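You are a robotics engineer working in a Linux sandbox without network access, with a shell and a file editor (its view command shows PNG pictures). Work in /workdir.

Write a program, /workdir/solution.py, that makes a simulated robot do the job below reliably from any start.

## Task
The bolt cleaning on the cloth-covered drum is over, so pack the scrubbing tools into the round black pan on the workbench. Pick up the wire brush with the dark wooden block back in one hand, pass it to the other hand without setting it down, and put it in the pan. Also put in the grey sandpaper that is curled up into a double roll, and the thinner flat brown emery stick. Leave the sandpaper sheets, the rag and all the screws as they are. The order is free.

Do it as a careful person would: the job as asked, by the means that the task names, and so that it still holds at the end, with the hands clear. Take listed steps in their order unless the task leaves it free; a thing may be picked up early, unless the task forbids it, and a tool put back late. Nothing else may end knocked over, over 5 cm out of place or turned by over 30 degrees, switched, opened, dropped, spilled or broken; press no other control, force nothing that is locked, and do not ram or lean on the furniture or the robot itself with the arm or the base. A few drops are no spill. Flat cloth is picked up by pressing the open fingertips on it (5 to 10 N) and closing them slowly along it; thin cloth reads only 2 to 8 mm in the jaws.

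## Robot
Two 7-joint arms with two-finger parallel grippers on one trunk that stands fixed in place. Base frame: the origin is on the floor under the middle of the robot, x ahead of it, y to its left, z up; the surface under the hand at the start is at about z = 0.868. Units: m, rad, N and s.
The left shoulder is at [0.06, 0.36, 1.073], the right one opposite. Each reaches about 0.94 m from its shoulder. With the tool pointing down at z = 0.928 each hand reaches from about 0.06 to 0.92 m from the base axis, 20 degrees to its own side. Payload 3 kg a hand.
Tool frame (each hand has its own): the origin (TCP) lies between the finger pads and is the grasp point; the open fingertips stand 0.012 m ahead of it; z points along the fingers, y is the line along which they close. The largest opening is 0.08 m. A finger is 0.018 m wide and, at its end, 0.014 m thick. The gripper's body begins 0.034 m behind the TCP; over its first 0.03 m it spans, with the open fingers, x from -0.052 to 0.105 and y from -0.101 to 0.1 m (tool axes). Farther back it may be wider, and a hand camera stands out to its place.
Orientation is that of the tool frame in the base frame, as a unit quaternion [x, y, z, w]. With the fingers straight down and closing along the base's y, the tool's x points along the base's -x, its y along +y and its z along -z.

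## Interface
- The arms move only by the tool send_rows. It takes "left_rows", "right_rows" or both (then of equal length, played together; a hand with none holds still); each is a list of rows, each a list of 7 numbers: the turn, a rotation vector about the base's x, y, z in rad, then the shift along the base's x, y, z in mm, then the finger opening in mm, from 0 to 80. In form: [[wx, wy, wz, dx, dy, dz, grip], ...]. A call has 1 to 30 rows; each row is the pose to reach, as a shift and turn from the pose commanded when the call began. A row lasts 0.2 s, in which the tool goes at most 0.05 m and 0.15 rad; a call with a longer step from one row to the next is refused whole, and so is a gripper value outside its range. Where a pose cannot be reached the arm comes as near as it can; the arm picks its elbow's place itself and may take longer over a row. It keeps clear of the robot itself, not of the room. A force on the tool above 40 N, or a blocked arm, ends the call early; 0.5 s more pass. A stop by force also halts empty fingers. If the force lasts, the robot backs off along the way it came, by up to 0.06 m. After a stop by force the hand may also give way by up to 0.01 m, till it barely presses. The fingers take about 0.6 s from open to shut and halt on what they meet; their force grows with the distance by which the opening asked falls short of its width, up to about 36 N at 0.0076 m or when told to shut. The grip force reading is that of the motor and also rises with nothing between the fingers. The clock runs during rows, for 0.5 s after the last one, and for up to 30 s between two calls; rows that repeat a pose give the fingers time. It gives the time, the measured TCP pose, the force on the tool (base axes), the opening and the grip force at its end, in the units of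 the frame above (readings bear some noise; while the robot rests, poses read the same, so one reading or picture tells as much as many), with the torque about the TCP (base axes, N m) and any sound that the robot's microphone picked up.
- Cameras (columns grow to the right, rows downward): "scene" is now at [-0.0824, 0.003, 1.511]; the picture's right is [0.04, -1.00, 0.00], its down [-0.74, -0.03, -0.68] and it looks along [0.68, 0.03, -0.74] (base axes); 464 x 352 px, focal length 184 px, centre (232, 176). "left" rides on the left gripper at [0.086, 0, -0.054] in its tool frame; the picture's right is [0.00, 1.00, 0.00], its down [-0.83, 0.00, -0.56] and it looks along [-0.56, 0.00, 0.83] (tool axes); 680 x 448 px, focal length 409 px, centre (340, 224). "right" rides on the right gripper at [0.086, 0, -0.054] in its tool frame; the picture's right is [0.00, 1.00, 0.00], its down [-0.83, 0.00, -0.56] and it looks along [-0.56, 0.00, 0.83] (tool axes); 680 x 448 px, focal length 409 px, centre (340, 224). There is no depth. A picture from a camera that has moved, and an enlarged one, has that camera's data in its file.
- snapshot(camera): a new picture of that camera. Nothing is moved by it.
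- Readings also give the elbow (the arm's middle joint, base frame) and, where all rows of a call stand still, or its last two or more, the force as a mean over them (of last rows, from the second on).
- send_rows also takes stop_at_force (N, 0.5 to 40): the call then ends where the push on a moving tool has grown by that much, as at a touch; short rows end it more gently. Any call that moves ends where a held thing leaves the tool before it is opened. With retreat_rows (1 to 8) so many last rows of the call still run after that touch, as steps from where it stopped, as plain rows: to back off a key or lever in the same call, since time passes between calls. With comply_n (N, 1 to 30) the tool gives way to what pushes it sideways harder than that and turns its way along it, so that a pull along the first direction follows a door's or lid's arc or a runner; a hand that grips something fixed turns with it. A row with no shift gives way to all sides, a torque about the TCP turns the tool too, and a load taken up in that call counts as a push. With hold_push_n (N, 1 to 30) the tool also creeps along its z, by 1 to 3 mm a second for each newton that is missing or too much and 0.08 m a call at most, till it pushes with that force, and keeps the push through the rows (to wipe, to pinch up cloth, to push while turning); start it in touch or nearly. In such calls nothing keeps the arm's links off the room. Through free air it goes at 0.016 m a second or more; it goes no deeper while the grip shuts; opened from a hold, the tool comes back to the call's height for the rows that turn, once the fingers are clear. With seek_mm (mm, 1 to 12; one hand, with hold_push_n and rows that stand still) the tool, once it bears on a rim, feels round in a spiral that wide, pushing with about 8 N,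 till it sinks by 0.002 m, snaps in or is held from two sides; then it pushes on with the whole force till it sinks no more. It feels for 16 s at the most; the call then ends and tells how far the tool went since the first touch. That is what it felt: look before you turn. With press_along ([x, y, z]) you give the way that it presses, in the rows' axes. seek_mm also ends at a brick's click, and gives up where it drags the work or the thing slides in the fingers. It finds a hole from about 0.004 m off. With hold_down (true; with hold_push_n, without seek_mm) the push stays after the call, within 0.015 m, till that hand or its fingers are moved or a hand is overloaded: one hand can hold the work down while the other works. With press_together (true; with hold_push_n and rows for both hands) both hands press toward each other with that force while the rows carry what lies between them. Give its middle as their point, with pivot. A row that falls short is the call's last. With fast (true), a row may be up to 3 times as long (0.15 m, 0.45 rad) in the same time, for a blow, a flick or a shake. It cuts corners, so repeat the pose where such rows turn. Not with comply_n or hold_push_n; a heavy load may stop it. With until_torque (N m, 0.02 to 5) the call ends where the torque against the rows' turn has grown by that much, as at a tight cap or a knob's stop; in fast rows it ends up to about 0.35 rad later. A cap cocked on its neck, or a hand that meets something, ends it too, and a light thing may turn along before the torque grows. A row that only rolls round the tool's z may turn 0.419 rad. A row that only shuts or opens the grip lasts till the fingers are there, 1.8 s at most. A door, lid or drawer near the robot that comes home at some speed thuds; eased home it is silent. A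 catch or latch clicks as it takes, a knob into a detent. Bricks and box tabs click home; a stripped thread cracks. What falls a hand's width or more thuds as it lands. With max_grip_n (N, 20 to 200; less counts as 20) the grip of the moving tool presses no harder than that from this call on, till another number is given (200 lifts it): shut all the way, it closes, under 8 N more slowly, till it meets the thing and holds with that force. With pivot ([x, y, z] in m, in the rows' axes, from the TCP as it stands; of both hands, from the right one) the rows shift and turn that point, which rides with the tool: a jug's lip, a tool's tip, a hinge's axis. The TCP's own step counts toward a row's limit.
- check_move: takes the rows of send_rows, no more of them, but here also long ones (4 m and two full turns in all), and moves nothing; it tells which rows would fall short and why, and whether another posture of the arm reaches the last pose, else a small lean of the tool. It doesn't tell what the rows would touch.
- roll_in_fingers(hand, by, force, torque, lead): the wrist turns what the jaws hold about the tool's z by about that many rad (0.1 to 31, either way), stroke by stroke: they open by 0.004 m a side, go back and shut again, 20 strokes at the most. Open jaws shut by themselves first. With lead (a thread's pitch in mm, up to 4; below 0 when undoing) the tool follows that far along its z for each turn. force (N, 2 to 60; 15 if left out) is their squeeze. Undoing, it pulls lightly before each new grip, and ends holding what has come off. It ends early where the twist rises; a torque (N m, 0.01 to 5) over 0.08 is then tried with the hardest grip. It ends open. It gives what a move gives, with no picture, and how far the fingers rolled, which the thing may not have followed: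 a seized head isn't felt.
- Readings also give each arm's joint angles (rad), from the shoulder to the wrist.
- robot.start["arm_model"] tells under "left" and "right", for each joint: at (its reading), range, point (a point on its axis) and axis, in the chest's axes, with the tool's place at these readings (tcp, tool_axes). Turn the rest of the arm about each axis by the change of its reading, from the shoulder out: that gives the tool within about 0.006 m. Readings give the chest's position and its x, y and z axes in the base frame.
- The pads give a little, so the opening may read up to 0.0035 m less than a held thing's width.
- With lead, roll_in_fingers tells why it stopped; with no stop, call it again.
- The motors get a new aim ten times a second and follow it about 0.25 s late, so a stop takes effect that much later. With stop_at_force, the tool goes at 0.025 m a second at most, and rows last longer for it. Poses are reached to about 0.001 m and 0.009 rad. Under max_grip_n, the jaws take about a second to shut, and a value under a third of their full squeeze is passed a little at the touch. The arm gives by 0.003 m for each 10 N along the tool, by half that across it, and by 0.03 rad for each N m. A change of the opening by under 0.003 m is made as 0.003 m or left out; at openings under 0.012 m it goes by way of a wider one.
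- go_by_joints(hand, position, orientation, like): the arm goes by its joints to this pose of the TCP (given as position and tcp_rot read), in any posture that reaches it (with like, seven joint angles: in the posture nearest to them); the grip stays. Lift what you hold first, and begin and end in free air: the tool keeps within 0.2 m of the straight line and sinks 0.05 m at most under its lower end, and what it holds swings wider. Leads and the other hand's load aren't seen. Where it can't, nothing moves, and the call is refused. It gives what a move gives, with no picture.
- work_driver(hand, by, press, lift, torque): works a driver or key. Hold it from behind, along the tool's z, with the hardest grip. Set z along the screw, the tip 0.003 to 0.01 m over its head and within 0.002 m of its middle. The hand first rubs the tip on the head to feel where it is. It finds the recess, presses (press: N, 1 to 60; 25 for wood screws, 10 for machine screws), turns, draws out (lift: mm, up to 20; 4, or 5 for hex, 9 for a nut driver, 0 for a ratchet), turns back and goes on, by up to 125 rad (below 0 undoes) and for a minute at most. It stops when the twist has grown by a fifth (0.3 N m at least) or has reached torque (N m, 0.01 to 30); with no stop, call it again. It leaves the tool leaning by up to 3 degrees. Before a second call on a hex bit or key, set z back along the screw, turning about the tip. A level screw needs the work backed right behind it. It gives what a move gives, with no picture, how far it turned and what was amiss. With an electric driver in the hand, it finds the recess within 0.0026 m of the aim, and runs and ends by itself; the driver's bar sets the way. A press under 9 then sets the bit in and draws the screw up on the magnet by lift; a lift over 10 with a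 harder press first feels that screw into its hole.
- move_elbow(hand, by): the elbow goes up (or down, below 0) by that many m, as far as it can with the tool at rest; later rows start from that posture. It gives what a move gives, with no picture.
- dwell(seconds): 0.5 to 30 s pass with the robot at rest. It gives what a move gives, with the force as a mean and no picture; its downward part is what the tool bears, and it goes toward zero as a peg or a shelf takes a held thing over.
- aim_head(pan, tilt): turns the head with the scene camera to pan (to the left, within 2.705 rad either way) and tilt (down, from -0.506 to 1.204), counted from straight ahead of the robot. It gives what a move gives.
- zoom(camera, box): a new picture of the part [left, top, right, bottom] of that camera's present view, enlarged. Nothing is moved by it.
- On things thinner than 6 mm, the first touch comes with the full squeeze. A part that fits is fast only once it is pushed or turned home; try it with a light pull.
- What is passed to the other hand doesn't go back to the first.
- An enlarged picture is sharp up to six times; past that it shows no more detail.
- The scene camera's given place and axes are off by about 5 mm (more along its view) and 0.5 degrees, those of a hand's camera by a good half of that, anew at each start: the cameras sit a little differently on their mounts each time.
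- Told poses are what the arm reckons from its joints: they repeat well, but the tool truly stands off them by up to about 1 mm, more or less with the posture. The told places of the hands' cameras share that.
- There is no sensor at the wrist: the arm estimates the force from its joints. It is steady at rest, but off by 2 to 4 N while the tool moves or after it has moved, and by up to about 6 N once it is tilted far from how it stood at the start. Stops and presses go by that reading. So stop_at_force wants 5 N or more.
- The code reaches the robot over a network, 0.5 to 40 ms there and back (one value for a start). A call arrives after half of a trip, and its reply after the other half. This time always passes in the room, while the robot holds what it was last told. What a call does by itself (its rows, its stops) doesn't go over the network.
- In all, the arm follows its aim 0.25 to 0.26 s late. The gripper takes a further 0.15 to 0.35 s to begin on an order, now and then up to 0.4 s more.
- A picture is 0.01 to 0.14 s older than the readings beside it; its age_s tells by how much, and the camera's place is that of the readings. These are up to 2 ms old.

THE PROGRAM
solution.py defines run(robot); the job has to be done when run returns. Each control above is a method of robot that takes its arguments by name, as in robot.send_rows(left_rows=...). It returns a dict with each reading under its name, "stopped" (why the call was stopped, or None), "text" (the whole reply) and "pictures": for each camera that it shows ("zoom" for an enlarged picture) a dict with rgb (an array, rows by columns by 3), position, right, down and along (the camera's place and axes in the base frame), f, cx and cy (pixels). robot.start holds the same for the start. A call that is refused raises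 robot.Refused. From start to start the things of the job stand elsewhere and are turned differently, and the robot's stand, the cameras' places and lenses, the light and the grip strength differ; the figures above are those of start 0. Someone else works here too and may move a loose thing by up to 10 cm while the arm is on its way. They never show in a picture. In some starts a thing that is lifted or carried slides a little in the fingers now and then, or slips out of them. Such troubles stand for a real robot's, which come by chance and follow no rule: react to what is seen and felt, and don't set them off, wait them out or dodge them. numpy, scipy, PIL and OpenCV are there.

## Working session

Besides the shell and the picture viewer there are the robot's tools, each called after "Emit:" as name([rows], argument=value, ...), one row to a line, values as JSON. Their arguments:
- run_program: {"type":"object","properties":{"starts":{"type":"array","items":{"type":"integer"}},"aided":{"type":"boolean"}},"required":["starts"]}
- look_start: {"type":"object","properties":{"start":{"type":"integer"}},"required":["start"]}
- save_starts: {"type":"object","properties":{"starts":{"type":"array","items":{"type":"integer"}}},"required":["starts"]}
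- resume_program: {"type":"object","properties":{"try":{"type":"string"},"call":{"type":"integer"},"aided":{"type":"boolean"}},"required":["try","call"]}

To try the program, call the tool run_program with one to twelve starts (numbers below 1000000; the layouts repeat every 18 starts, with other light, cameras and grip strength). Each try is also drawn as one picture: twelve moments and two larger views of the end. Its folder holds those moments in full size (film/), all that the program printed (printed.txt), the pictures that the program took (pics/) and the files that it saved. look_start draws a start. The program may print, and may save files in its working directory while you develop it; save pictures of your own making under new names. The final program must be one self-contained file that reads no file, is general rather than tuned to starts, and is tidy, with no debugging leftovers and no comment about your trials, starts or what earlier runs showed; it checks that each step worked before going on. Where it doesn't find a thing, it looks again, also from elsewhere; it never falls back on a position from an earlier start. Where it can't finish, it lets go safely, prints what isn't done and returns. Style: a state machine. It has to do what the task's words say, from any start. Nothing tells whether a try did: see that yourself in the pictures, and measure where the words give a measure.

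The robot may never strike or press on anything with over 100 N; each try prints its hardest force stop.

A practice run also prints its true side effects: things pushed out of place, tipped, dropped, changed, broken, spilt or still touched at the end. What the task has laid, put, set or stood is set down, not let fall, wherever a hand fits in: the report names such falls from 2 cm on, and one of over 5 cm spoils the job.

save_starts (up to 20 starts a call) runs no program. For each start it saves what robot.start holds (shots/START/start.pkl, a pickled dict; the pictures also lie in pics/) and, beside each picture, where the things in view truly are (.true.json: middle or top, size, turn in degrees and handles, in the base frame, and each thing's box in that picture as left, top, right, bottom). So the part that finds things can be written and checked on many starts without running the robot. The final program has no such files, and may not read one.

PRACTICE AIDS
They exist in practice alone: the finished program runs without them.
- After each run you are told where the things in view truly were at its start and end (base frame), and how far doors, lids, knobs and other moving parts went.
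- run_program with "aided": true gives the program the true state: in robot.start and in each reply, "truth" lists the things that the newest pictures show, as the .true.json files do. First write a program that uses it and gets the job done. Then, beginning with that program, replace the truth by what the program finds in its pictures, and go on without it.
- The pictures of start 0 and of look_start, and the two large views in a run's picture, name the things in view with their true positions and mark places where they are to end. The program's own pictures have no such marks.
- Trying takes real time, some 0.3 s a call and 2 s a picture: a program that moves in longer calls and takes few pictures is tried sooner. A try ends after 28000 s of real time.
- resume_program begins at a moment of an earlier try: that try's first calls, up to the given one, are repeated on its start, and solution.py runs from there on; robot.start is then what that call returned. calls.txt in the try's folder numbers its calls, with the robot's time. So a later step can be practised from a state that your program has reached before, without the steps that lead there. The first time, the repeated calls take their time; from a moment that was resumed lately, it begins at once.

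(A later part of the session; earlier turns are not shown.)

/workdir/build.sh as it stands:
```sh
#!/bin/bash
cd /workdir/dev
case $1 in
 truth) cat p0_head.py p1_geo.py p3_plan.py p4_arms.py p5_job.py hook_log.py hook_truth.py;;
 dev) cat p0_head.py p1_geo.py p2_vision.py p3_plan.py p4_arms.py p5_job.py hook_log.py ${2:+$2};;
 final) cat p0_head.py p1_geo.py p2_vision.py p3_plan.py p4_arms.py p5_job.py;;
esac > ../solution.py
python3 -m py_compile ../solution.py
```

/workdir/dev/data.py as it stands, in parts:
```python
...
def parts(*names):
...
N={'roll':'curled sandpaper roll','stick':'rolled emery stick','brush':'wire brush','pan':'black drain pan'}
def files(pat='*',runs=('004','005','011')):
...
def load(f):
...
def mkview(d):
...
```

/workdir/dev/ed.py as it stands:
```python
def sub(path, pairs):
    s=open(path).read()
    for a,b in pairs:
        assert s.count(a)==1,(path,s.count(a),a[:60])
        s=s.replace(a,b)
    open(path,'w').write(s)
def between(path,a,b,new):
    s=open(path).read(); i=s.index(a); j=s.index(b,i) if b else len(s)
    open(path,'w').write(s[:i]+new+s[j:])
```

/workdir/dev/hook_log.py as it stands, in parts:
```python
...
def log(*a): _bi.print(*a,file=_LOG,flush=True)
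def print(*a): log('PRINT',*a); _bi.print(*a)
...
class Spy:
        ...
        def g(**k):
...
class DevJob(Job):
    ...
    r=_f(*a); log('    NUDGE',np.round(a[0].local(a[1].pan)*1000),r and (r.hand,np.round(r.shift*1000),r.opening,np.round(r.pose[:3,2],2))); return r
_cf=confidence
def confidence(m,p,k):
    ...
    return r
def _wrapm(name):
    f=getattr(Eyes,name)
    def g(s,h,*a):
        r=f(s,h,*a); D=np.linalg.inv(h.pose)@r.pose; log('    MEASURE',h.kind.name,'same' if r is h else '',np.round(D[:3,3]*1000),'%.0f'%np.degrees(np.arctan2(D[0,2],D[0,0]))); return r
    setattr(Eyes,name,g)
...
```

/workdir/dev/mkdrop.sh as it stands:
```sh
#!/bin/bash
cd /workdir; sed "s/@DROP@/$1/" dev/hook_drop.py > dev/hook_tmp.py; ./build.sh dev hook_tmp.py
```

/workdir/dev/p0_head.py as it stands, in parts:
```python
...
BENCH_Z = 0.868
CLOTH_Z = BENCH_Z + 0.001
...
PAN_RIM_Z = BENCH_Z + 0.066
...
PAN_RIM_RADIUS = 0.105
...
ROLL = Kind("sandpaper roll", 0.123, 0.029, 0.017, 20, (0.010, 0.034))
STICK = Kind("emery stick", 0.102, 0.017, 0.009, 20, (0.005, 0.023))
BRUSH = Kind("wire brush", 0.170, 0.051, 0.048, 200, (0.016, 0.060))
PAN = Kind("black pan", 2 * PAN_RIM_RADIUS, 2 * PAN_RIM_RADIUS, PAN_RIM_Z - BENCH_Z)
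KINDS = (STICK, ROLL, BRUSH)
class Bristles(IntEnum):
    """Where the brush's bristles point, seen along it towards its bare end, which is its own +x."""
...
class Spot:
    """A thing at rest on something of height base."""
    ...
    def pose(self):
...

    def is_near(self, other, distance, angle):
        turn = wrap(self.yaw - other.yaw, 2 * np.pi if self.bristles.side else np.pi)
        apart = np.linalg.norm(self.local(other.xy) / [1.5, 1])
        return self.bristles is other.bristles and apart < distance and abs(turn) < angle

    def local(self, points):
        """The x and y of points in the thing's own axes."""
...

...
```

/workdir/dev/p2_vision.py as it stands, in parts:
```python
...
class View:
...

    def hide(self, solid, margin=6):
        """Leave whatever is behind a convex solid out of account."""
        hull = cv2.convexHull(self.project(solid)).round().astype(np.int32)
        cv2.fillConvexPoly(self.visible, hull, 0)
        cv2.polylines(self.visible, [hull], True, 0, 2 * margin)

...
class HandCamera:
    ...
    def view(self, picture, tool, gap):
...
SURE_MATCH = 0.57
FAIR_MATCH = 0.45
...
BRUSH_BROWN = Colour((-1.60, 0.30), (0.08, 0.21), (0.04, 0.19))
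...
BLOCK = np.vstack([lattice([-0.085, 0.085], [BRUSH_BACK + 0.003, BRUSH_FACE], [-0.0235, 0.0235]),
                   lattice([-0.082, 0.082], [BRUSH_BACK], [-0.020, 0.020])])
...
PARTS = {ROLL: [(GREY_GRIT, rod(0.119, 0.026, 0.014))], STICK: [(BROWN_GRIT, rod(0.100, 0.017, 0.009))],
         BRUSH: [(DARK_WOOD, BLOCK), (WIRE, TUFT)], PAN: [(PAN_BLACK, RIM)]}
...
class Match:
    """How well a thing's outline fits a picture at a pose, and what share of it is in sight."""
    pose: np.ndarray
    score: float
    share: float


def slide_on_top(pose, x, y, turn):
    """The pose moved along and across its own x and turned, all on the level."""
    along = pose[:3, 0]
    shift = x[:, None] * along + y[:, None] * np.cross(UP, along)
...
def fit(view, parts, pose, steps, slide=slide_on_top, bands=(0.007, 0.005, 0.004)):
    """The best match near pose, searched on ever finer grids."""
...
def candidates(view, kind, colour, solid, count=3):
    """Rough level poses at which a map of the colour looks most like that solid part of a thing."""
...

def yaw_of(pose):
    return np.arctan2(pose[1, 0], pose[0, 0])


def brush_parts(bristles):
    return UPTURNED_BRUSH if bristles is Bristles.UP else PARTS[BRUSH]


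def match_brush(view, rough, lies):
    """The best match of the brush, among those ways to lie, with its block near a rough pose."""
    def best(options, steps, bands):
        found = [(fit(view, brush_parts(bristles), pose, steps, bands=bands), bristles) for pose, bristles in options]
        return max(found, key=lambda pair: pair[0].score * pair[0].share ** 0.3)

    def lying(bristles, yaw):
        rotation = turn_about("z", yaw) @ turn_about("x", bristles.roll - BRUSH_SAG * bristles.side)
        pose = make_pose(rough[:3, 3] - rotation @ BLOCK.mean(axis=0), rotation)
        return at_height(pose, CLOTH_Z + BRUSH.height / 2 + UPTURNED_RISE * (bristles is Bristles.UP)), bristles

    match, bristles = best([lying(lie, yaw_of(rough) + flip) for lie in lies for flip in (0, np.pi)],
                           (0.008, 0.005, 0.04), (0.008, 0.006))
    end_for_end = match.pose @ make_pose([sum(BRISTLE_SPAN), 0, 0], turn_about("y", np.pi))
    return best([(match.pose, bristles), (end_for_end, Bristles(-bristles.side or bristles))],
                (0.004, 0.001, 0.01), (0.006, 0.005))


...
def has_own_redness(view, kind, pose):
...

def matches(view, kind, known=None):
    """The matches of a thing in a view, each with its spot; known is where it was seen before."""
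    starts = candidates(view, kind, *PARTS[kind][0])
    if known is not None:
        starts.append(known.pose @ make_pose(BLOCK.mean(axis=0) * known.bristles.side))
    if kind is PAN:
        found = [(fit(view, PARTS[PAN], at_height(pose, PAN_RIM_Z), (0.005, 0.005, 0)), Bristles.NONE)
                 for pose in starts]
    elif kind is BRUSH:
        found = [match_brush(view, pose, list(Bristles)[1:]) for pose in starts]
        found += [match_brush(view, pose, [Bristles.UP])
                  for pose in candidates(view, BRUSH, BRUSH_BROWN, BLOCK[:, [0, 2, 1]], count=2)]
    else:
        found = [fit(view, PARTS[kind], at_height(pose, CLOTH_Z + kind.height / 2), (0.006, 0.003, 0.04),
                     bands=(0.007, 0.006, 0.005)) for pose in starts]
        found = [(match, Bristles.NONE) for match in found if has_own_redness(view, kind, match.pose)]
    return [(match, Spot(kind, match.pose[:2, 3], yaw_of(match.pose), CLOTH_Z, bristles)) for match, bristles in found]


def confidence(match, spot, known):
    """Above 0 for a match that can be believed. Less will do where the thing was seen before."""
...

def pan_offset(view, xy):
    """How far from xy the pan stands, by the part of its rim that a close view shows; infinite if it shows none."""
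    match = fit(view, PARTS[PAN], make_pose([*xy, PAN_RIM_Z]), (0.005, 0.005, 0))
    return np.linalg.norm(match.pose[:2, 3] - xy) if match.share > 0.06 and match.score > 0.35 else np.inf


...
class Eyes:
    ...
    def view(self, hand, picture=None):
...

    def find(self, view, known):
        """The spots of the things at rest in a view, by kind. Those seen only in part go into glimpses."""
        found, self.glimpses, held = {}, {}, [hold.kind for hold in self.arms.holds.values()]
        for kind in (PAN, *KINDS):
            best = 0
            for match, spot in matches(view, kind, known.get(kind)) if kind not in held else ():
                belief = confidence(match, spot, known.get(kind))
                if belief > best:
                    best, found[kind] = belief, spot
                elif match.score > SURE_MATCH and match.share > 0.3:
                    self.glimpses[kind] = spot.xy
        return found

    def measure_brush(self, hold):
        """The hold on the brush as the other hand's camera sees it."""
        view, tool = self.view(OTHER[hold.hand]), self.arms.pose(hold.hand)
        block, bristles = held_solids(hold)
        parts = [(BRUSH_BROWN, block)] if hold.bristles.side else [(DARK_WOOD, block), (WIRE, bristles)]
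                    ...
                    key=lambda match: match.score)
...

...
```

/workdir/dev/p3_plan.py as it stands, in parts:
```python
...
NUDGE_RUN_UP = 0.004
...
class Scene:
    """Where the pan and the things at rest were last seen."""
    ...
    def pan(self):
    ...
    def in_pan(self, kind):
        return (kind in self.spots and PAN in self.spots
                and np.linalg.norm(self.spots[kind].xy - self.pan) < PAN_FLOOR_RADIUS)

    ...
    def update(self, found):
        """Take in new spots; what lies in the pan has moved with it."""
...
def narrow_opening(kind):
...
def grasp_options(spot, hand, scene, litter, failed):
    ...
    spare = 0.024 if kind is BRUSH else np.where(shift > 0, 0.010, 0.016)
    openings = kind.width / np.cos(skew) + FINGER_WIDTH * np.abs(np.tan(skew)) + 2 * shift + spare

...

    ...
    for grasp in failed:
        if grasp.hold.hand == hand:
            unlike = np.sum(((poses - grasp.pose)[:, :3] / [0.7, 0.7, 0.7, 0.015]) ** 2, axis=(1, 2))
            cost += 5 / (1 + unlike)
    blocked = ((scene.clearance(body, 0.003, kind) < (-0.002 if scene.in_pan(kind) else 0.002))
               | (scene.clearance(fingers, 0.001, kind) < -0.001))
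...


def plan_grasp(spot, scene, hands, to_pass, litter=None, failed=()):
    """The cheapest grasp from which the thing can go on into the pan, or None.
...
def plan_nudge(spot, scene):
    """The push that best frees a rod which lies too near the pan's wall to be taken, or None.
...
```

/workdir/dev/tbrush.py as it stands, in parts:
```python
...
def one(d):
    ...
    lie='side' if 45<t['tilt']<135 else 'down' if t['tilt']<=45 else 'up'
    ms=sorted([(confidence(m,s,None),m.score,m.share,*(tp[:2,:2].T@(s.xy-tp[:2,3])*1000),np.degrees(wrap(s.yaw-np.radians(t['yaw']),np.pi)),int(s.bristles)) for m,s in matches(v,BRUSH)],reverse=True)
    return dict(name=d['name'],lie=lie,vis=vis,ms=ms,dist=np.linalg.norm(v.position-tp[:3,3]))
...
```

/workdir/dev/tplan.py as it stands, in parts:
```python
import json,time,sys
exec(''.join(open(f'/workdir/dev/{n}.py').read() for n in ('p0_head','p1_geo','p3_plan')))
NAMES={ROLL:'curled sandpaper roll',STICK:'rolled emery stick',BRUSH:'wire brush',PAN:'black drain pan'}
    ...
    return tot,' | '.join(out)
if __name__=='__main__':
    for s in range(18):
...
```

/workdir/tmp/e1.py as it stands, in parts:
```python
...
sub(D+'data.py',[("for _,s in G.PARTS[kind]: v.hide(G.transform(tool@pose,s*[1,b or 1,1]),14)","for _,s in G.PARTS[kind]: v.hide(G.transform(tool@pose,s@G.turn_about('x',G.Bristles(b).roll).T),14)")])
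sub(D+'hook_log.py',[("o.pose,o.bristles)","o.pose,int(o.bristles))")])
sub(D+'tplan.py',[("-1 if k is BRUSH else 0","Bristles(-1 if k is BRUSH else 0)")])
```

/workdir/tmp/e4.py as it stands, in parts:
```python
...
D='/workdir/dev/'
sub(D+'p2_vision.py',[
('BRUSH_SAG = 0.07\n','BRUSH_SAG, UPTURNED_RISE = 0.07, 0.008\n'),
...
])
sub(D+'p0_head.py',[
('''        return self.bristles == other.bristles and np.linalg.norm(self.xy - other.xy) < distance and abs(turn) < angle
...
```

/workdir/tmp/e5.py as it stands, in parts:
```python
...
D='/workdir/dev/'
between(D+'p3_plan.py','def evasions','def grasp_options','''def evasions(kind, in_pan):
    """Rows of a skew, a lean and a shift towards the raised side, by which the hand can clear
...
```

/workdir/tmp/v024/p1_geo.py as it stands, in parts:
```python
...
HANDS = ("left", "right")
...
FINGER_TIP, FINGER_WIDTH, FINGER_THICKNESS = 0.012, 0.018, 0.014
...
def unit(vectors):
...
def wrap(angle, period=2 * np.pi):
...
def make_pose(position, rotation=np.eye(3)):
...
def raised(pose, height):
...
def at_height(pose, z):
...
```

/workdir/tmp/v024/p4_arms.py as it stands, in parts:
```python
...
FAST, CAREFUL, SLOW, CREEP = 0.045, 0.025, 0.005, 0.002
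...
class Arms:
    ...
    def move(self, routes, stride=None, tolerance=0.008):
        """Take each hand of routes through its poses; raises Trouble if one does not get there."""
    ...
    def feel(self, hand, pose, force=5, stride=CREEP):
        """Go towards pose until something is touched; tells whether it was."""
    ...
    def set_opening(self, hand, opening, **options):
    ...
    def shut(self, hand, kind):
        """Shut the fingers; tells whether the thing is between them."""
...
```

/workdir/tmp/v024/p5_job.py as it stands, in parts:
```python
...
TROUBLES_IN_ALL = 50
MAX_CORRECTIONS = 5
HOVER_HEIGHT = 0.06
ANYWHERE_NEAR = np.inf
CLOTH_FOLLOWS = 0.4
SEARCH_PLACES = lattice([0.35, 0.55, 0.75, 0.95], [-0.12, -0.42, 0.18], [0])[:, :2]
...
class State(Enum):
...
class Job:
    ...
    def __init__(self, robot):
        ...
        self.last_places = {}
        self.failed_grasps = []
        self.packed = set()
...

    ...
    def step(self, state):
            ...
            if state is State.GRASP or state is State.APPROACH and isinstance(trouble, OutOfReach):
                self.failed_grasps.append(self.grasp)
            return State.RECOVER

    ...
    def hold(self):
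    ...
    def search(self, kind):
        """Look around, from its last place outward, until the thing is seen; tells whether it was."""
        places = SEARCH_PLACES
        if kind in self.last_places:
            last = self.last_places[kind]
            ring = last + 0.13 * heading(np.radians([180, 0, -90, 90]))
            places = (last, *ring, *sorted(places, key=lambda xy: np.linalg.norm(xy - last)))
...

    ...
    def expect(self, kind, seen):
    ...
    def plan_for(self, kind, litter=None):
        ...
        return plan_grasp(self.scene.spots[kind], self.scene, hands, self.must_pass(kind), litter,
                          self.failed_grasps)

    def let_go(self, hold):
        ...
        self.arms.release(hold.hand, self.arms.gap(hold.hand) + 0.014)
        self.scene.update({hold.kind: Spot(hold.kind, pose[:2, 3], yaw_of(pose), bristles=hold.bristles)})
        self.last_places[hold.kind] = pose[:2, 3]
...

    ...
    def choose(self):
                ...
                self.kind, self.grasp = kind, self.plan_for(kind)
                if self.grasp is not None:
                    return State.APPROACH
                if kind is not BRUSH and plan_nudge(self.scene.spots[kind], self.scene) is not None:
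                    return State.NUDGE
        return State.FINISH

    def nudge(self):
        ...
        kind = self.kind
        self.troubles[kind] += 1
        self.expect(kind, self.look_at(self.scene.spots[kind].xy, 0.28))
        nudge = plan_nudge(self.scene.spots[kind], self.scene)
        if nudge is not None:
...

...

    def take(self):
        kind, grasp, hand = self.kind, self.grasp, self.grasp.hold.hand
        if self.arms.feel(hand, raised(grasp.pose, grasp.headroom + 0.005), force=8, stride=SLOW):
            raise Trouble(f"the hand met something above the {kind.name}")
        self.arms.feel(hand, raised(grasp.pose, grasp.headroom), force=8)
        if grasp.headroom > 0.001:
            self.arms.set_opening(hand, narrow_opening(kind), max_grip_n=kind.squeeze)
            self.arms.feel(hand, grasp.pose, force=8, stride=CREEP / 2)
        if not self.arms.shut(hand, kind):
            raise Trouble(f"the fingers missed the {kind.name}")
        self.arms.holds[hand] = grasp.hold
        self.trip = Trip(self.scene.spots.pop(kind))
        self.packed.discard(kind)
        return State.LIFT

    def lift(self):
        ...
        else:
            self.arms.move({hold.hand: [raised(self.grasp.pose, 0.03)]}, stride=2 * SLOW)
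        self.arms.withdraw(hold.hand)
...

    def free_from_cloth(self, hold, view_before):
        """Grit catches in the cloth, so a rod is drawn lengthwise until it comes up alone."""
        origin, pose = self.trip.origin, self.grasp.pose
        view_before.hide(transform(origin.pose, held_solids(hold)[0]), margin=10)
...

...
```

```bash
cd /workdir && cat > tmp/e6.py <<'E'
import sys; sys.path.insert(0,'/workdir/dev')
from ed import *
D='/workdir/dev/'
sub(D+'p3_plan.py',[
('openings = kind.width / np.cos(skew) + FINGER_WIDTH * np.abs(np.tan(skew)) + 2 * shift + spare','openings = (kind.width + 2 * shift) / np.cos(skew) + FINGER_WIDTH * np.abs(np.tan(skew)) + spare')])
E
python3 tmp/e6.py; cat > dev/tcase.py <<'E'
import sys; sys.path.insert(0,'/workdir/dev')
from tplan import *
def sp(k,x,y,yaw,base=CLOTH_Z): return Spot(k,np.array([x,y]),np.radians(yaw),base)
def case(kind,*spots):
    sc=Scene(); sc.update({s.kind:s for s in spots}); t=time.time(); tr=[]
    for n in range(4):
        s=sc.spots[kind]; g=plan_grasp(s,sc,HANDS,False); tr.append(np.round(s.local(sc.pan)*1000))
        if g:
            rel=np.linalg.inv(s.pose)@g.pose
            tr.append('grasp %s c%.0f pitch %.0f lean %.0f skew %.0f at %s open %.0f head %.1f'%(g.hold.hand,g.cost,np.degrees(g.hold.pitch),np.degrees(np.arcsin(g.pose[2,1])),np.degrees(wrap(np.arctan2(rel[1,1],rel[0,1])-np.pi/2,np.pi)),np.round(rel[:3,3]*1000),g.opening*1000,g.headroom*1000)); break
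        nd=plan_nudge(s,sc)
        if nd is None: break
        tr.append('push %s z%.0f'%(np.round(nd.shift*1000),(nd.pose[2,3]-BENCH_Z)*1000)); sc.update({kind:replace(s,xy=s.xy+nd.shift-unit(nd.shift)*NUDGE_RUN_UP)})
    print(*tr,'%.1fs'%(time.time()-t))
if __name__=='__main__':
    case(ROLL,sp(PAN,.802,.013,0),sp(ROLL,.802,-.008,81),sp(STICK,.8286,.062,158))
    case(ROLL,sp(PAN,.839,.107,0),sp(ROLL,.807,.080,137),sp(STICK,.826,.057,165))
    case(ROLL,sp(PAN,.739,.107,0),sp(ROLL,.707,.080,137),sp(STICK,.726,.057,165))
    case(ROLL,sp(PAN,.739,.107,0),sp(ROLL,.728,.060,160),sp(STICK,.726,.057,165))
    case(ROLL,sp(PAN,.739,.107,0),sp(ROLL,.734,.080,165),sp(STICK,.726,.057,165))
    case(STICK,sp(PAN,.775,.177,0),sp(STICK,.747,.085,165,PAN_RIM_Z))
E
python3 dev/tcase.py; grep "SEE emery" runs/023_start307/log.txt | tail -2
```

```text
[21.  3.] grasp left c27 pitch 15 lean -9 skew 0 at [ 15. -14.  11.] open 69 head 3.5 0.7s
[ -5. -42.] grasp left c20 pitch -0 lean 9 skew 15 at [15. -1.  9.] open 51 head 2.1 0.6s
[ -5. -42.] grasp left c13 pitch 4 lean -9 skew 0 at [ 0. -1.  9.] open 45 head 1.6 0.7s
[  6. -48.] grasp left c15 pitch -0 lean 9 skew 0 at [-0. -1.  9.] open 45 head 1.6 0.6s
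[  2. -27.] grasp left c11 pitch -0 lean 9 skew 0 at [-0. -1.  9.] open 45 head 1.6 0.7s
[ -3. -96.] grasp left c2 pitch -0 lean 0 skew 0 at [-0. -0. 11.] open 33 head 0.0 0.3s
    SEE emery stick [ 0.7136 -0.1386] yaw -1 b 0 err [ 1. -2.]
    SEE emery stick [0.831  0.0482] yaw -12 b 0 err [ 0. -2.]
```

```bash
cd /workdir && cat > tmp/e7.py <<'E'
import sys; sys.path.insert(0,'/workdir/dev')
from ed import *
D='/workdir/dev/'
sub(D+'p2_vision.py',[
('''    score: float
    share: float
''','''    score: float
    share: float

    @property
    def merit(self):
        return self.score * self.share ** 0.2
'''),
('key=lambda pair: pair[0].score * pair[0].share ** 0.3)','key=lambda pair: pair[0].merit)'),
('''    return best([(match.pose, bristles), (end_for_end, Bristles(-bristles.side or bristles))],
                (0.004, 0.001, 0.01), (0.006, 0.005))
''','''    match, bristles = best([(match.pose, bristles), (end_for_end, Bristles(-bristles.side or bristles))],
                           (0.004, 0.001, 0.01), (0.006, 0.005))
    return match, spot_of(BRUSH, match.pose, bristles=bristles)
'''),
('''def yaw_of(pose):
    return np.arctan2(pose[1, 0], pose[0, 0])
''','''def yaw_of(pose):
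    return np.arctan2(pose[1, 0], pose[0, 0])


def spot_of(kind, pose, **lie):
    return Spot(kind, pose[:2, 3], yaw_of(pose), **lie)
'''),
('''    def hide(self, solid''','''    def along_sight(self, pose, z):
        """The pose moved to a height along its line of sight."""
        ray = pose[:3, 3] - self.position
        return make_pose(self.position + ray * (z - self.position[2]) / ray[2], pose[:3, :3])

    def hide(self, solid'''),
])
between(D+'p2_vision.py','def matches(','def pan_offset','''def rod_matches(view, kind, rough, pan):
    """The matches of a rod near a rough pose: at the level of the bench, and perched on the pan's rim."""
    for base in (CLOTH_Z, PAN_RIM_Z) if pan else (CLOTH_Z,):
        pose = view.along_sight(rough, base + kind.height / 2)
        if base == CLOTH_Z or abs(np.linalg.norm(pose[:2, 3] - pan.xy) - 0.9 * PAN_RIM_RADIUS) < 0.015:
            match = fit(view, PARTS[kind], pose, (0.006, 0.003, 0.04), bands=(0.007, 0.006, 0.005))
            if has_own_redness(view, kind, match.pose):
                yield match, spot_of(kind, match.pose, base=base)


def matches(view, kind, known=None, pan=None):
    """The matches of a thing in a view, each with its spot, the best first; known is where it was seen before."""
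    starts = candidates(view, kind, *PARTS[kind][0])
    if known is not None:
        starts.append(known.pose @ make_pose(BLOCK.mean(axis=0) * known.bristles.side))
    if kind is PAN:
        found = [fit(view, PARTS[PAN], at_height(pose, PAN_RIM_Z), (0.005, 0.005, 0)) for pose in starts]
        found = [(match, spot_of(PAN, match.pose)) for match in found]
    elif kind is BRUSH:
        found = [match_brush(view, pose, list(Bristles)[1:]) for pose in starts]
        found += [match_brush(view, pose, [Bristles.UP])
                  for pose in candidates(view, BRUSH, BRUSH_BROWN, BLOCK[:, [0, 2, 1]], count=2)]
    else:
        found = [pair for pose in starts for pair in rod_matches(view, kind, pose, pan)]
    return sorted(found, key=lambda pair: -pair[0].merit)


def is_believable(match, spot, known):
    """A poorer match will do where the thing was seen before."""
    if known is not None and spot.is_near(known, 0.015, 0.15) and match.share > 0.25:
        needed = FAIR_MATCH
    elif match.share > (0.3 if spot.kind is PAN else 0.85):
        needed = SURE_MATCH
    else:
        return False
    if spot.kind is PAN:
        needed += 0.25 * (1 - match.share)
    elif spot.kind is BRUSH:
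        needed += 0.05 if spot.bristles is Bristles.DOWN else -0.05
    return match.score > needed


''')
between(D+'p2_vision.py','    def find(self','    def measure_brush','''    def find(self, view, known):
        """The spots of the things at rest in a view, by kind. Doubtful sightings go into glimpses."""
        found, self.glimpses, held = {}, {}, [hold.kind for hold in self.arms.holds.values()]
        for kind in (kind for kind in (PAN, *KINDS) if kind not in held):
            for match, spot in matches(view, kind, known.get(kind), found.get(PAN, known.get(PAN))):
                if is_believable(match, spot, known.get(kind)):
                    found.setdefault(kind, spot)
                elif match.merit > FAIR_MATCH and match.share > 0.3:
                    self.glimpses.setdefault(kind, spot.xy)
        return found

''')
sub(D+'p0_head.py',[('return self.bristles is other.bristles and apart < distance and abs(turn) < angle',
'''same_lie = self.bristles is other.bristles and abs(self.base - other.base) < distance
        return same_lie and apart < distance and abs(turn) < angle''')])
sub(D+'p3_plan.py',[('''        return (kind in self.spots and PAN in self.spots
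''','''        return (kind in self.spots and PAN in self.spots and self.spots[kind].base < PAN_RIM_Z
'''),
('''        if grasp.hold.hand == hand:
            unlike = np.sum(((poses - grasp.pose)[:, :3] / [0.7, 0.7, 0.7, 0.015]) ** 2, axis=(1, 2))
            cost += 5 / (1 + unlike)
''','''        unlike = np.sum(((poses - grasp.pose)[:, :3] / [0.7, 0.7, 0.7, 0.02]) ** 2, axis=1)
        cost += 5 / (1 + unlike[:, 3]) + 5 * (grasp.hold.hand == hand) / (1 + unlike.sum(axis=1))
''')])
sub(D+'p5_job.py',[
('''        """Look around, from its last place outward, until the thing is seen; tells whether it was."""
        places = SEARCH_PLACES
        if kind in self.last_places:
            last = self.last_places[kind]
''','''        """Look around, outward from its last place or from among the other things; tells whether it was seen."""
        places = SEARCH_PLACES
        if self.last_places:
            last = self.last_places.get(kind, np.mean(list(self.last_places.values()), axis=0))
'''),
('Spot(hold.kind, pose[:2, 3], yaw_of(pose), bristles=hold.bristles)','spot_of(hold.kind, pose, bristles=hold.bristles)'),
('''                if self.grasp is not None:
                    return State.APPROACH
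                if kind is not BRUSH and plan_nudge(self.scene.spots[kind], self.scene) is not None:
                    return State.NUDGE
''','''                stuck = self.grasp is None or len(self.failed_grasps[kind]) >= GRASPS_BEFORE_NUDGE
                if stuck and kind is not BRUSH and plan_nudge(self.scene.spots[kind], self.scene) is not None:
                    return State.NUDGE
                if self.grasp is not None:
                    return State.APPROACH
'''),
('MAX_CORRECTIONS = 5\n','MAX_CORRECTIONS = 5\nGRASPS_BEFORE_NUDGE = 2\n'),
('self.failed_grasps = []','self.failed_grasps = {kind: [] for kind in KINDS}'),
('self.failed_grasps.append(self.grasp)','self.failed_grasps[self.kind].append(self.grasp)'),
('                          self.failed_grasps)','                          self.failed_grasps[kind])'),
('''        self.troubles[kind] += 1
        self.expect(''','''        self.troubles[kind] += 1
        self.failed_grasps[kind].clear()
        self.expect('''),
('raised(self.grasp.pose, 0.03)]','raised(self.arms.aim[hold.hand], 0.03)]'),
('origin, pose = self.trip.origin, self.grasp.pose','origin, pose = self.trip.origin, self.arms.aim[hold.hand]'),
])
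between(D+'p5_job.py','    def take(self)','        if not self.arms.shut(hand, kind)','''    def take(self):
        """Sink round the thing and shut the fingers. If they are stopped early, it may lie on something."""
        kind, grasp, hand = self.kind, self.grasp, self.grasp.hold.hand
        if self.arms.feel(hand, raised(grasp.pose, grasp.headroom + 0.005), force=8, stride=SLOW):
            self.arms.move({hand: [raised(self.arms.aim[hand], 0.002)]})
        else:
            self.arms.feel(hand, raised(grasp.pose, grasp.headroom), force=8)
            if grasp.headroom > 0.001:
                self.arms.set_opening(hand, narrow_opening(kind), max_grip_n=kind.squeeze)
                self.arms.feel(hand, grasp.pose, force=8, stride=CREEP / 2)
''')
sub(D+'p5_job.py',[('        self.packed.discard(kind)\n','        self.packed.discard(kind)\n        self.failed_grasps[kind].clear()\n')])
between(D+'hook_log.py','_cf=confidence','def _wrapm','''def is_believable(m,p,k,_f=is_believable):
    r=_f(m,p,k)
    if m.score>0.42 and m.share>0.15: log('      match',p.kind.name,np.round(p.xy,3),'b',int(p.bristles),'RIM' if p.base>0.9 else '','%.2f %.2f ->'%(m.score,m.share),r)
    return r
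''')
sub(D+'tbrush.py',[('(confidence(m,s,None),','(m.merit if is_believable(m,s,None) else -1,')])
E
python3 tmp/e7.py && cat > dev/trim.py <<'E'
import sys; sys.path.insert(0,'/workdir/dev')
from data import *; import multiprocessing as mp
parts('p0_head','p1_geo','p2_vision'); cv2.setNumThreads(1)
def one(f):
    d=load(f); out=[]
    if N['pan'] not in d['truth'] or 'SHOW' in f: return out
    v=mkview(d); pan=Spot(PAN,np.array(d['truth'][N['pan']]['centre'][:2]),0)
    for k,kind in(('roll',ROLL),('stick',STICK)):
        t=d['truth'].get(N[k])
        if t is None or any(h[0]==kind.name for h in d['holds'].values()): continue
        ms=matches(v,kind,None,pan)
        if any(s.base>0.9 and m.score>0.45 for m,s in ms) or (t['centre'][2]>0.92 and t['fresh']):
            out.append(f"{d['name']} {k} z{t['centre'][2]} "+' '.join('%s%.2f/%.2f%s'%('RIM' if s.base>.9 else '',m.score,m.share,np.round((s.xy-t['centre'][:2])*1000)) for m,s in ms[:3]))
    return out
if __name__=='__main__':
    with mp.Pool(2) as p:
        for o in p.imap(one,files(runs=sys.argv[1:]),4):
            for l in o: print(l)
E
python3 dev/trim.py 023
```

```text
023_start306/v08_CHOOSE_l stick z0.938 RIM0.97/1.00[2. 1.] 0.68/1.00[22. -5.]
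023_start306/v09_APPROACH_l stick z0.938 
023_start306/v10_APPROACH_l stick z0.938 
023_start306/v11_LIFT_l stick z0.938 
023_start306/v12_CARRY_l stick z0.938 
023_start306/v13_INSPECT_l stick z0.938 RIM0.99/1.00[-0.  1.] RIM0.99/1.00[-0.  1.] 0.75/1.00[  9. -32.]
023_start306/v14_APPROACH_l stick z0.938 RIM0.97/1.00[1. 0.] RIM0.97/1.00[1. 0.] 0.67/1.00[16.  5.]
023_start306/v15_APPROACH_r stick z0.938 
023_start306/v16_APPROACH_r stick z0.938 
023_start306/v19_CARRY_l stick z0.938 RIM0.99/0.64[ 4. -3.] RIM0.99/0.64[ 3. -3.] 0.59/0.73[ 17. -57.]
023_start306/v20_INSPECT_l stick z0.938 RIM0.99/1.00[ 0. -1.] RIM0.99/1.00[ 1. -1.] 0.69/1.00[ 12. -38.]
023_start306/v21_APPROACH_l stick z0.938 RIM0.97/1.00[1. 1.] RIM0.97/1.00[1. 1.] 0.64/1.00[-24.  18.]
```

```bash
cd /workdir && dev/mkdrop.sh "[('b','rows',4,85)]"
```

```text
(no output)
```

Emit:
run_program(starts=[325,327,328,330,331,332], aided=true)

```text
start 325: the program ran to its end; ended at 157 s after 79 calls; force stops 0; side effects: wire brush was dropped, not set down; wire brush was let fall 13 cm into its place; picture: runs/026_start325/film.png
truly, at the start (base frame, m): wire brush middle [0.731, -0.246, 0.893], turned 6.0 degrees; black drain pan middle [0.84, 0.109, 0.901], turned 85.0 degrees; curled sandpaper roll middle [0.511, -0.16, 0.878], turned -56.0 degrees; rolled emery stick middle [0.713, -0.137, 0.874], turned 180.0 degrees; grease tin lid middle [0.665, 0.309, 0.889], turned 90.0 degrees; grey polishing rag middle [0.619, -0.304, 0.881], its own corners [[0.635, -0.362, 0.871], [0.675, -0.285, 0.875], [0.569, -0.287, 0.873], [0.59, -0.344, 0.878]], 99% lying open; hex bolt middle [0.535, -0.384, 0.872], turned 39.0 degrees; pan head screw middle [0.545, -0.406,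 0.872], turned 45.0 degrees; orange fine sandpaper middle [0.561, -0.322, 0.872], its own corners [[0.606, -0.352, 0.869], [0.59, -0.269, 0.869], [0.527, -0.273, 0.888], [0.558, -0.404, 0.872]], 100% lying open; long bolt middle [0.526, -0.39, 0.872], turned -149.0 degrees; printed cover cloth middle [0.575, -0.338, 0.87], its own corners [[0.806, -0.538, 0.868], [0.798, -0.134, 0.869], [0.328, -0.159, 0.826], [0.391, -0.577, 0.834]], 95% lying open; grease tin middle [0.665, 0.309, 0.878], turned 90.0 degrees; square screw tub middle [0.626, -0.486, 0.898], turned 95.0 degrees; threaded rod middle [0.601, -0.32, 0.871], turned 23.0 degrees; clip nut middle [0.543, -0.425, 0.871], turned 138.0 degrees; pan head screw middle [0.527, -0.426, 0.872], turned 157.0 degrees
truly, at the end (base frame, m): wire brush middle [0.718, 0.067, 0.892], turned 122.0 degrees; black drain pan middle [0.848, 0.114, 0.901], turned 83.0 degrees; curled sandpaper roll middle [0.835, 0.071, 0.881], turned -17.0 degrees; rolled emery stick middle [0.863, 0.161, 0.877], turned 162.0 degrees; square screw tub middle [0.626, -0.486, 0.898], turned 95.0 degrees; polish tin lid middle [0.68, 0.434, 0.889], turned 90.0 degrees; pan head screw middle [0.53, -0.444, 0.872], turned 131.0 degrees; clip nut middle [0.543, -0.425, 0.871], turned 138.0 degrees; pan head screw middle [0.527, -0.426, 0.872], turned 157.0 degrees; pan head screw middle [0.523, -0.419, 0.875], turned 99.0 degrees; polish tin middle [0.68, 0.434, 0.878], turned 90.0 degrees; pan head screw middle [0.545, -0.406, 0.872], turned 45.0 degrees; long bolt middle [0.526, -0.39, 0.872], turned -148.0 degrees; steel wash pan middle [0.749, 0.569, 0.898], turned 90.0 degrees; hex bolt middle [0.535, -0.384, 0.872], turned 39.0 degrees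; long bolt middle [0.725, -0.474, 0.874], turned 26.0 degrees
carry: the wire brush left the left hand
The emery stick is in the pan.
The sandpaper roll is in the pan.
Not done: the wire brush is not in the pan.

start 327: the program ran to its end; ended at 145 s after 82 calls; force stops 0; side effects: none; picture: runs/026_start327/film.png
truly, at the start (base frame, m): wire brush middle [0.872, -0.07, 0.893], turned 48.0 degrees; black drain pan middle [0.706, 0.23, 0.901], turned 22.0 degrees; curled sandpaper roll middle [0.68, -0.156, 0.877], turned 26.0 degrees; rolled emery stick middle [0.785, -0.001, 0.874], turned -138.0 degrees; grease tin lid middle [0.452, 0.298, 0.889], turned 132.0 degrees; fairing screw middle [0.581, -0.223, 0.875], turned 136.0 degrees; grease tin middle [0.452, 0.298, 0.878], turned 132.0 degrees; fairing screw middle [0.62, -0.238, 0.876], turned 132.0 degrees; nylon chain guide middle [0.537, 0.359, 0.877], turned -148.0 degrees; polish tin lid middle [0.379, 0.401, 0.889], turned 132.0 degrees; polish tin middle [0.379, 0.401, 0.878], turned 132.0 degrees; flange bolt middle [0.764, -0.185, 0.874], turned -152.0 degrees; cast alloy bracket middle [0.795, -0.159, 0.878], turned -170.0 degrees; brake pad pin middle [0.691, -0.373, 0.872], turned -160.0 degrees; yellow paper scrap middle [0.775, -0.133, 0.869], its own corners [[0.788, -0.141, 0.869], [0.787, -0.122, 0.869], [0.761, -0.128, 0.869], [0.764, -0.141, 0.869]], 100% lying open; orange fine sandpaper middle [0.796, -0.24, 0.872], its own corners [[0.85, -0.233, 0.869], [0.782, -0.182, 0.869], [0.738, -0.227, 0.888], [0.849, -0.303, 0.872]], 100% lying open
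truly, at the end (base frame, m): wire brush middle [0.704, 0.232, 0.899], turned -13.0 degrees; black drain pan middle [0.703, 0.224, 0.901], turned 23.0 degrees; curled sandpaper roll middle [0.712, 0.268, 0.885], turned -15.0 degrees; rolled emery stick middle [0.713, 0.28, 0.877], turned 167.0 degrees; alloy brake lever middle [0.554, 0.502, 0.874], turned 140.0 degrees; round engine cover middle [0.67, 0.552, 0.877], turned 152.0 degrees; nylon chain guide middle [0.537, 0.359, 0.877], turned -148.0 degrees; fairing screw middle [0.72, -0.439, 0.874], turned -98.0 degrees; flange bolt middle [0.746, -0.441, 0.874], turned -82.0 degrees; brake pad pin middle [0.691, -0.373, 0.872], turned -160.0 degrees; fairing screw middle [0.719, -0.387, 0.875], turned 131.0 degrees; pan head screw middle [0.748, -0.425, 0.872], turned -17.0 degrees; fairing screw middle [0.735, -0.4, 0.876], turned 139.0 degrees; flange bolt middle [0.748, -0.413, 0.874], turned -60.0 degrees; flange bolt middle [0.772, -0.447, 0.873], turned 35.0 degrees; flange bolt middle [0.747, -0.392, 0.874], turned 167.0 degrees
show: stopped in row 10 (left hand): the arm was blocked; the commanded pose is now the measured one
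The emery stick is in the pan.
The sandpaper roll is in the pan.
The wire brush is in the pan.

start 328: the program ran to its end; ended at 189 s after 104 calls; force stops 0; side effects: none; picture: runs/026_start328/film.png
truly, at the start (base frame, m): wire brush middle [0.674, -0.21, 0.893], turned 5.0 degrees; black drain pan middle [0.761, 0.082, 0.901], turned 40.0 degrees; curled sandpaper roll middle [0.38, -0.227, 0.877], turned 148.0 degrees; rolled emery stick middle [0.658, -0.1, 0.874], turned 179.0 degrees; grey polishing rag middle [0.561, -0.266, 0.881], its own corners [[0.576, -0.324, 0.871], [0.617, -0.248, 0.875], [0.511, -0.248, 0.873], [0.531, -0.305, 0.878]], 99% lying open; orange fine sandpaper middle [0.502, -0.282, 0.872], its own corners [[0.547, -0.313, 0.869], [0.532, -0.23, 0.869], [0.47, -0.233, 0.888], [0.498, -0.364, 0.872]], 100% lying open; threaded rod middle [0.543, -0.281, 0.871], turned 22.0 degrees; cast alloy bracket middle [0.557, -0.222, 0.878], turned 147.0 degrees; printed cover cloth middle [0.517, -0.299, 0.87], its own corners [[0.744, -0.503, 0.868], [0.744, -0.099, 0.869], [0.274, -0.116, 0.826], [0.328, -0.534, 0.834]], 95% lying open; flange bolt middle [0.517, -0.22, 0.874], turned 165.0 degrees; hex bolt middle [0.475, -0.344, 0.872], turned 38.0 degrees; grease tin lid middle [0.619, 0.346, 0.889], turned 89.0 degrees; long bolt middle [0.466, -0.35, 0.872], turned -150.0 degrees; pan head screw middle [0.485, -0.367, 0.872], turned 44.0 degrees; worn grey sandpaper middle [0.615, -0.317, 0.869], its own corners [[0.688, -0.319, 0.869], [0.663, -0.257, 0.869], [0.55, -0.318, 0.869], [0.561, -0.373, 0.869]], 100% lying open; yellow paper scrap middle [0.561, -0.19, 0.869], its own corners [[0.565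, -0.204, 0.869], [0.577, -0.19, 0.869], [0.554, -0.176, 0.869], [0.547, -0.188, 0.869]], 100% lying open
truly, at the end (base frame, m): wire brush middle [0.756, 0.08, 0.897], turned -13.0 degrees; black drain pan middle [0.759, 0.082, 0.901], turned 40.0 degrees; curled sandpaper roll middle [0.746, 0.037, 0.88], turned 165.0 degrees; rolled emery stick middle [0.773, 0.133, 0.877], turned 165.0 degrees; polish tin lid middle [0.636, 0.471, 0.889], turned 89.0 degrees; square screw tub middle [0.565, -0.449, 0.898], turned 94.0 degrees; polish tin middle [0.636, 0.471, 0.878], turned 89.0 degrees; long bolt middle [0.664, -0.437, 0.874], turned 25.0 degrees; steel wash pan middle [0.708, 0.605, 0.898], turned 89.0 degrees; grease tin lid middle [0.619, 0.346, 0.889], turned 89.0 degrees; grease tin middle [0.619, 0.346, 0.878], turned 89.0 degrees; tan sandpaper strip middle [0.715, -0.409, 0.869], its own corners [[0.753, -0.408, 0.872], [0.747, -0.378, 0.869], [0.674, -0.411, 0.869], [0.686, -0.441, 0.869]], 100% lying open; grey sandpaper strip middle [0.704, -0.386, 0.869], its own corners [[0.764, -0.389, 0.873], [0.739, -0.342, 0.869], [0.644, -0.386, 0.869], [0.669, -0.428, 0.869]], 100% lying open; worn grey sandpaper middle [0.615, -0.317, 0.869], its own corners [[0.688, -0.319, 0.869], [0.663, -0.257, 0.869], [0.55, -0.318, 0.869], [0.561, -0.372, 0.869]], 100% lying open; nylon chain guide middle [0.723, 0.333, 0.877], turned 169.0 degrees; printed cover cloth middle [0.517, -0.299, 0.87], its own corners [[0.744, -0.503, 0.868], [0.745, -0.097, 0.868], [0.273, -0.115, 0.826], [0.328, -0.534, 0.834]], 95% lying open
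show: the wire brush left the right hand
The emery stick is in the pan.
The sandpaper roll is in the pan.
The wire brush is in the pan.

start 330: the program ran to its end; ended at 230 s after 131 calls; force stops 0; side effects: none; picture: runs/026_start330/film.png
truly, at the start (base frame, m): wire brush middle [0.708, -0.206, 0.893], turned 11.0 degrees; black drain pan middle [0.825, 0.113, 0.901], turned -69.0 degrees; curled sandpaper roll middle [0.544, -0.119, 0.877], turned 117.0 degrees; rolled emery stick middle [0.681, -0.098, 0.874], turned -176.0 degrees; grey polishing rag middle [0.601, -0.272, 0.881], its own corners [[0.621, -0.328, 0.871], [0.655, -0.249, 0.875], [0.549, -0.259, 0.873], [0.575, -0.314, 0.878]], 99% lying open; grease tin lid middle [0.6, 0.343, 0.889], turned 95.0 degrees; orange fine sandpaper middle [0.544, -0.294, 0.872], its own corners [[0.591, -0.321, 0.869], [0.569, -0.239, 0.869], [0.507, -0.248, 0.888], [0.548, -0.376, 0.872]], 100% lying open; printed cover cloth middle [0.56, -0.309, 0.87], its own corners [[0.806, -0.491, 0.868], [0.766, -0.088, 0.869], [0.3, -0.15, 0.825], [0.394, -0.562, 0.834]], 95% lying open; threaded rod middle [0.584, -0.289, 0.871], turned 27.0 degrees; hex bolt middle [0.523, -0.358, 0.872], turned 44.0 degrees; pan head screw middle [0.535, -0.38, 0.872], turned 49.0 degrees; long bolt middle [0.514, -0.365, 0.872], turned -144.0 degrees; cast alloy bracket middle [0.593, -0.229, 0.878], turned 153.0 degrees; flange bolt middle [0.552, -0.23, 0.874], turned 170.0 degrees; grease tin middle [0.6, 0.343, 0.878], turned 95.0 degrees; clip nut middle [0.535, -0.399, 0.871], turned 143.0 degrees
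truly, at the end (base frame, m): wire brush middle [0.782, 0.128, 0.917], turned 164.0 degrees; black drain pan middle [0.825, 0.113, 0.901], turned -69.0 degrees; curled sandpaper roll middle [0.809, 0.069, 0.881], turned 163.0 degrees; rolled emery stick middle [0.838, 0.156, 0.877], turned 162.0 degrees; polish tin lid middle [0.604, 0.468, 0.889], turned 95.0 degrees; square screw tub middle [0.622, -0.453, 0.898], turned 100.0 degrees; polish tin middle [0.604, 0.468, 0.878], turned 95.0 degrees; steel wash pan middle [0.663, 0.609, 0.898], turned 95.0 degrees; pan head screw middle [0.522, -0.419, 0.872], turned 136.0 degrees; clip nut middle [0.535, -0.399, 0.871], turned 143.0 degrees; grease tin lid middle [0.6, 0.343, 0.889], turned 95.0 degrees; pan head screw middle [0.535, -0.379, 0.872], turned 49.0 degrees; long bolt middle [0.72, -0.433, 0.874], turned 30.0 degrees; long bolt middle [0.515, -0.365, 0.872], turned -144.0 degrees; grease tin middle [0.6, 0.343, 0.878], turned 95.0 degrees; hex bolt middle [0.523, -0.358, 0.872], turned 44.0 degrees
lift: the wire brush left the right hand
pass: the other hand finds no hold on the brush
pass: the other hand finds no hold on the brush
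pass: the other hand finds no hold on the brush
The emery stick is in the pan.
The sandpaper roll is in the pan.
The wire brush is in the pan.

start 331: the program ran to its end; ended at 174 s after 100 calls; force stops 0; side effects: none; picture: runs/026_start331/film.png
truly, at the start (base frame, m): wire brush middle [0.699, -0.117, 0.893], turned 2.0 degrees; black drain pan middle [0.781, 0.191, 0.901], turned -166.0 degrees; curled sandpaper roll middle [0.54, -0.026, 0.877], turned -162.0 degrees; rolled emery stick middle [0.689, -0.006, 0.874], turned 175.0 degrees; orange fine sandpaper middle [0.524, -0.179, 0.872], its own corners [[0.567, -0.213, 0.869], [0.557, -0.129, 0.869], [0.494, -0.128, 0.888], [0.515, -0.261, 0.872]], 100% lying open; grey polishing rag middle [0.583, -0.166, 0.881], its own corners [[0.595, -0.225, 0.871], [0.64, -0.151, 0.875], [0.535, -0.145, 0.873], [0.551, -0.203, 0.878]], 99% lying open; hex bolt middle [0.493, -0.239, 0.872], turned 35.0 degrees; printed cover cloth middle [0.537, -0.196, 0.87], its own corners [[0.752, -0.414, 0.868], [0.775, -0.01, 0.869], [0.305, 0.0, 0.825], [0.335, -0.421, 0.834]], 95% lying open; long bolt middle [0.483, -0.245, 0.872], turned -153.0 degrees; threaded rod middle [0.564, -0.181, 0.871], turned 19.0 degrees; pan head screw middle [0.501, -0.262, 0.872], turned 41.0 degrees; hex bolt middle [0.469, -0.251, 0.873], turned -178.0 degrees; pan head screw middle [0.479, -0.273, 0.875], turned 95.0 degrees; flange bolt middle [0.542, -0.117, 0.874], turned 161.0 degrees; pan head screw middle [0.482, -0.28, 0.872], turned 153.0 degrees; clip nut middle [0.498, -0.281, 0.871], turned 134.0 degrees
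truly, at the end (base frame, m): wire brush middle [0.778, 0.187, 0.902], turned 178.0 degrees; black drain pan middle [0.779, 0.196, 0.901], turned -166.0 degrees; curled sandpaper roll middle [0.776, 0.149, 0.88], turned 178.0 degrees; rolled emery stick middle [0.783, 0.253, 0.877], turned 176.0 degrees; grease tin lid middle [0.676, 0.441, 0.889], turned 86.0 degrees; polish tin lid middle [0.7, 0.565, 0.889], turned 86.0 degrees; grease tin middle [0.676, 0.441, 0.878], turned 86.0 degrees; polish tin middle [0.7, 0.565, 0.878], turned 86.0 degrees; square screw tub middle [0.576, -0.348, 0.898], turned 91.0 degrees; long bolt middle [0.676, -0.343, 0.874], turned 22.0 degrees; nylon chain guide middle [0.779, 0.422, 0.877], turned 166.0 degrees; steel wash pan middle [0.78, 0.695, 0.898], turned 86.0 degrees; tan sandpaper strip middle [0.729, -0.319, 0.869], its own corners [[0.767, -0.319, 0.872], [0.762, -0.289, 0.869], [0.687, -0.317, 0.869], [0.698, -0.348, 0.869]], 100% lying open; grey sandpaper strip middle [0.719, -0.295, 0.869], its own corners [[0.779, -0.301, 0.873], [0.757, -0.253, 0.869], [0.659, -0.291, 0.869], [0.681, -0.334, 0.869]], 100% lying open; worn grey sandpaper middle [0.634, -0.22, 0.869], its own corners [[0.707, -0.226, 0.869], [0.685, -0.163, 0.869], [0.569, -0.218, 0.869], [0.577, -0.273, 0.869]], 100% lying open; alloy brake lever middle [0.894, 0.508, 0.874], turned 94.0 degrees
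set_down: the wire brush left the left hand
The emery stick is in the pan.
The sandpaper roll is in the pan.
The wire brush is in the pan.

start 332: the program ran to its end; ended at 201 s after 111 calls; force stops 0; side effects: wire brush was dropped, not set down; wire brush was let fall 85 cm into its place; picture: runs/026_start332/film.png
truly, at the start (base frame, m): wire brush middle [0.677, -0.347, 0.893], turned 2.0 degrees; black drain pan middle [0.766, -0.031, 0.901], turned -167.0 degrees; curled sandpaper roll middle [0.519, -0.227, 0.877], turned -143.0 degrees; rolled emery stick middle [0.665, -0.236, 0.874], turned 176.0 degrees; hex bolt middle [0.448, -0.483, 0.873], turned -178.0 degrees; hex bolt middle [0.472, -0.472, 0.872], turned 36.0 degrees; long bolt middle [0.463, -0.477, 0.872], turned -152.0 degrees; pan head screw middle [0.459, -0.505, 0.875], turned 96.0 degrees; flange bolt middle [0.428, -0.5, 0.873], turned -98.0 degrees; flange bolt middle [0.434, -0.53, 0.877], turned 33.0 degrees; long bolt middle [0.386, -0.482, 0.873], turned 37.0 degrees; orange fine sandpaper middle [0.502, -0.411, 0.872], its own corners [[0.545, -0.444, 0.869], [0.534, -0.36, 0.869], [0.471, -0.36, 0.888], [0.494, -0.493, 0.872]], 100% lying open; pan head screw middle [0.481, -0.494, 0.872], turned 41.0 degrees; long bolt middle [0.436, -0.51, 0.872], turned -102.0 degrees; pan head screw middle [0.445, -0.523, 0.875], turned -175.0 degrees; flange bolt middle [0.401, -0.504, 0.873], turned 129.0 degrees
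truly, at the end (base frame, m): wire brush middle [0.212, 0.005, 0.07], turned -114.0 degrees; black drain pan middle [0.767, -0.03, 0.901], turned -167.0 degrees; curled sandpaper roll middle [0.773, -0.072, 0.884], turned -165.0 degrees; square screw tub middle [0.557, -0.58, 0.898], turned 92.0 degrees; long bolt middle [0.656, -0.573, 0.874], turned 22.0 degrees; worn grey sandpaper middle [0.613, -0.451, 0.869], its own corners [[0.685, -0.456, 0.869], [0.663, -0.393, 0.869], [0.548, -0.449, 0.869], [0.557, -0.504, 0.869]], 100% lying open; grey polishing rag middle [0.561, -0.397, 0.881], its own corners [[0.574, -0.456, 0.871], [0.618, -0.382, 0.873], [0.512, -0.377, 0.873], [0.53, -0.435, 0.878]], 100% lying open; printed cover cloth middle [0.516, -0.428, 0.87], its own corners [[0.733, -0.643, 0.868], [0.752, -0.237, 0.869], [0.281, -0.234, 0.825], [0.316, -0.655, 0.834]], 95% lying open; grey sandpaper strip middle [0.699, -0.524, 0.869], its own corners [[0.759, -0.53, 0.873], [0.736, -0.482, 0.869], [0.639, -0.521, 0.869], [0.661, -0.564, 0.869]], 100% lying open; orange fine sandpaper middle [0.502, -0.411, 0.872], its own corners [[0.545, -0.444, 0.869], [0.534, -0.36, 0.869], [0.471, -0.36, 0.888], [0.494, -0.493, 0.872]], 100% lying open; tan sandpaper strip middle [0.709, -0.548, 0.869], its own corners [[0.747, -0.548, 0.872], [0.742, -0.518, 0.869], [0.667, -0.547, 0.869], [0.678, -0.578, 0.869]], 100% lying open; steel wash pan middle [0.747, 0.466, 0.898], turned 87.0 degrees; cast alloy bracket middle [0.559, -0.353, 0.878], turned 145.0 degrees; polish tin lid middle [0.669, 0.335, 0.889], turned 87.0 degrees; polish tin middle [0.669, 0.335, 0.878], turned 87.0 degrees; yellow paper scrap middle [0.564, -0.321, 0.869], its own corners [[0.568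, -0.336, 0.869], [0.58, -0.322, 0.869], [0.558, -0.307, 0.869], [0.55, -0.319, 0.869]], 100% lying open
truly, parts that move: bench grinder wheels turns from 0 (shut) to 180 (open) degrees: 0 at the start, 0 to 0 on the way, 0 at the end
carry: the wire brush left the left hand
The emery stick is in the pan.
The sandpaper roll is in the pan.
Not done: the wire brush is not in the pan.
```

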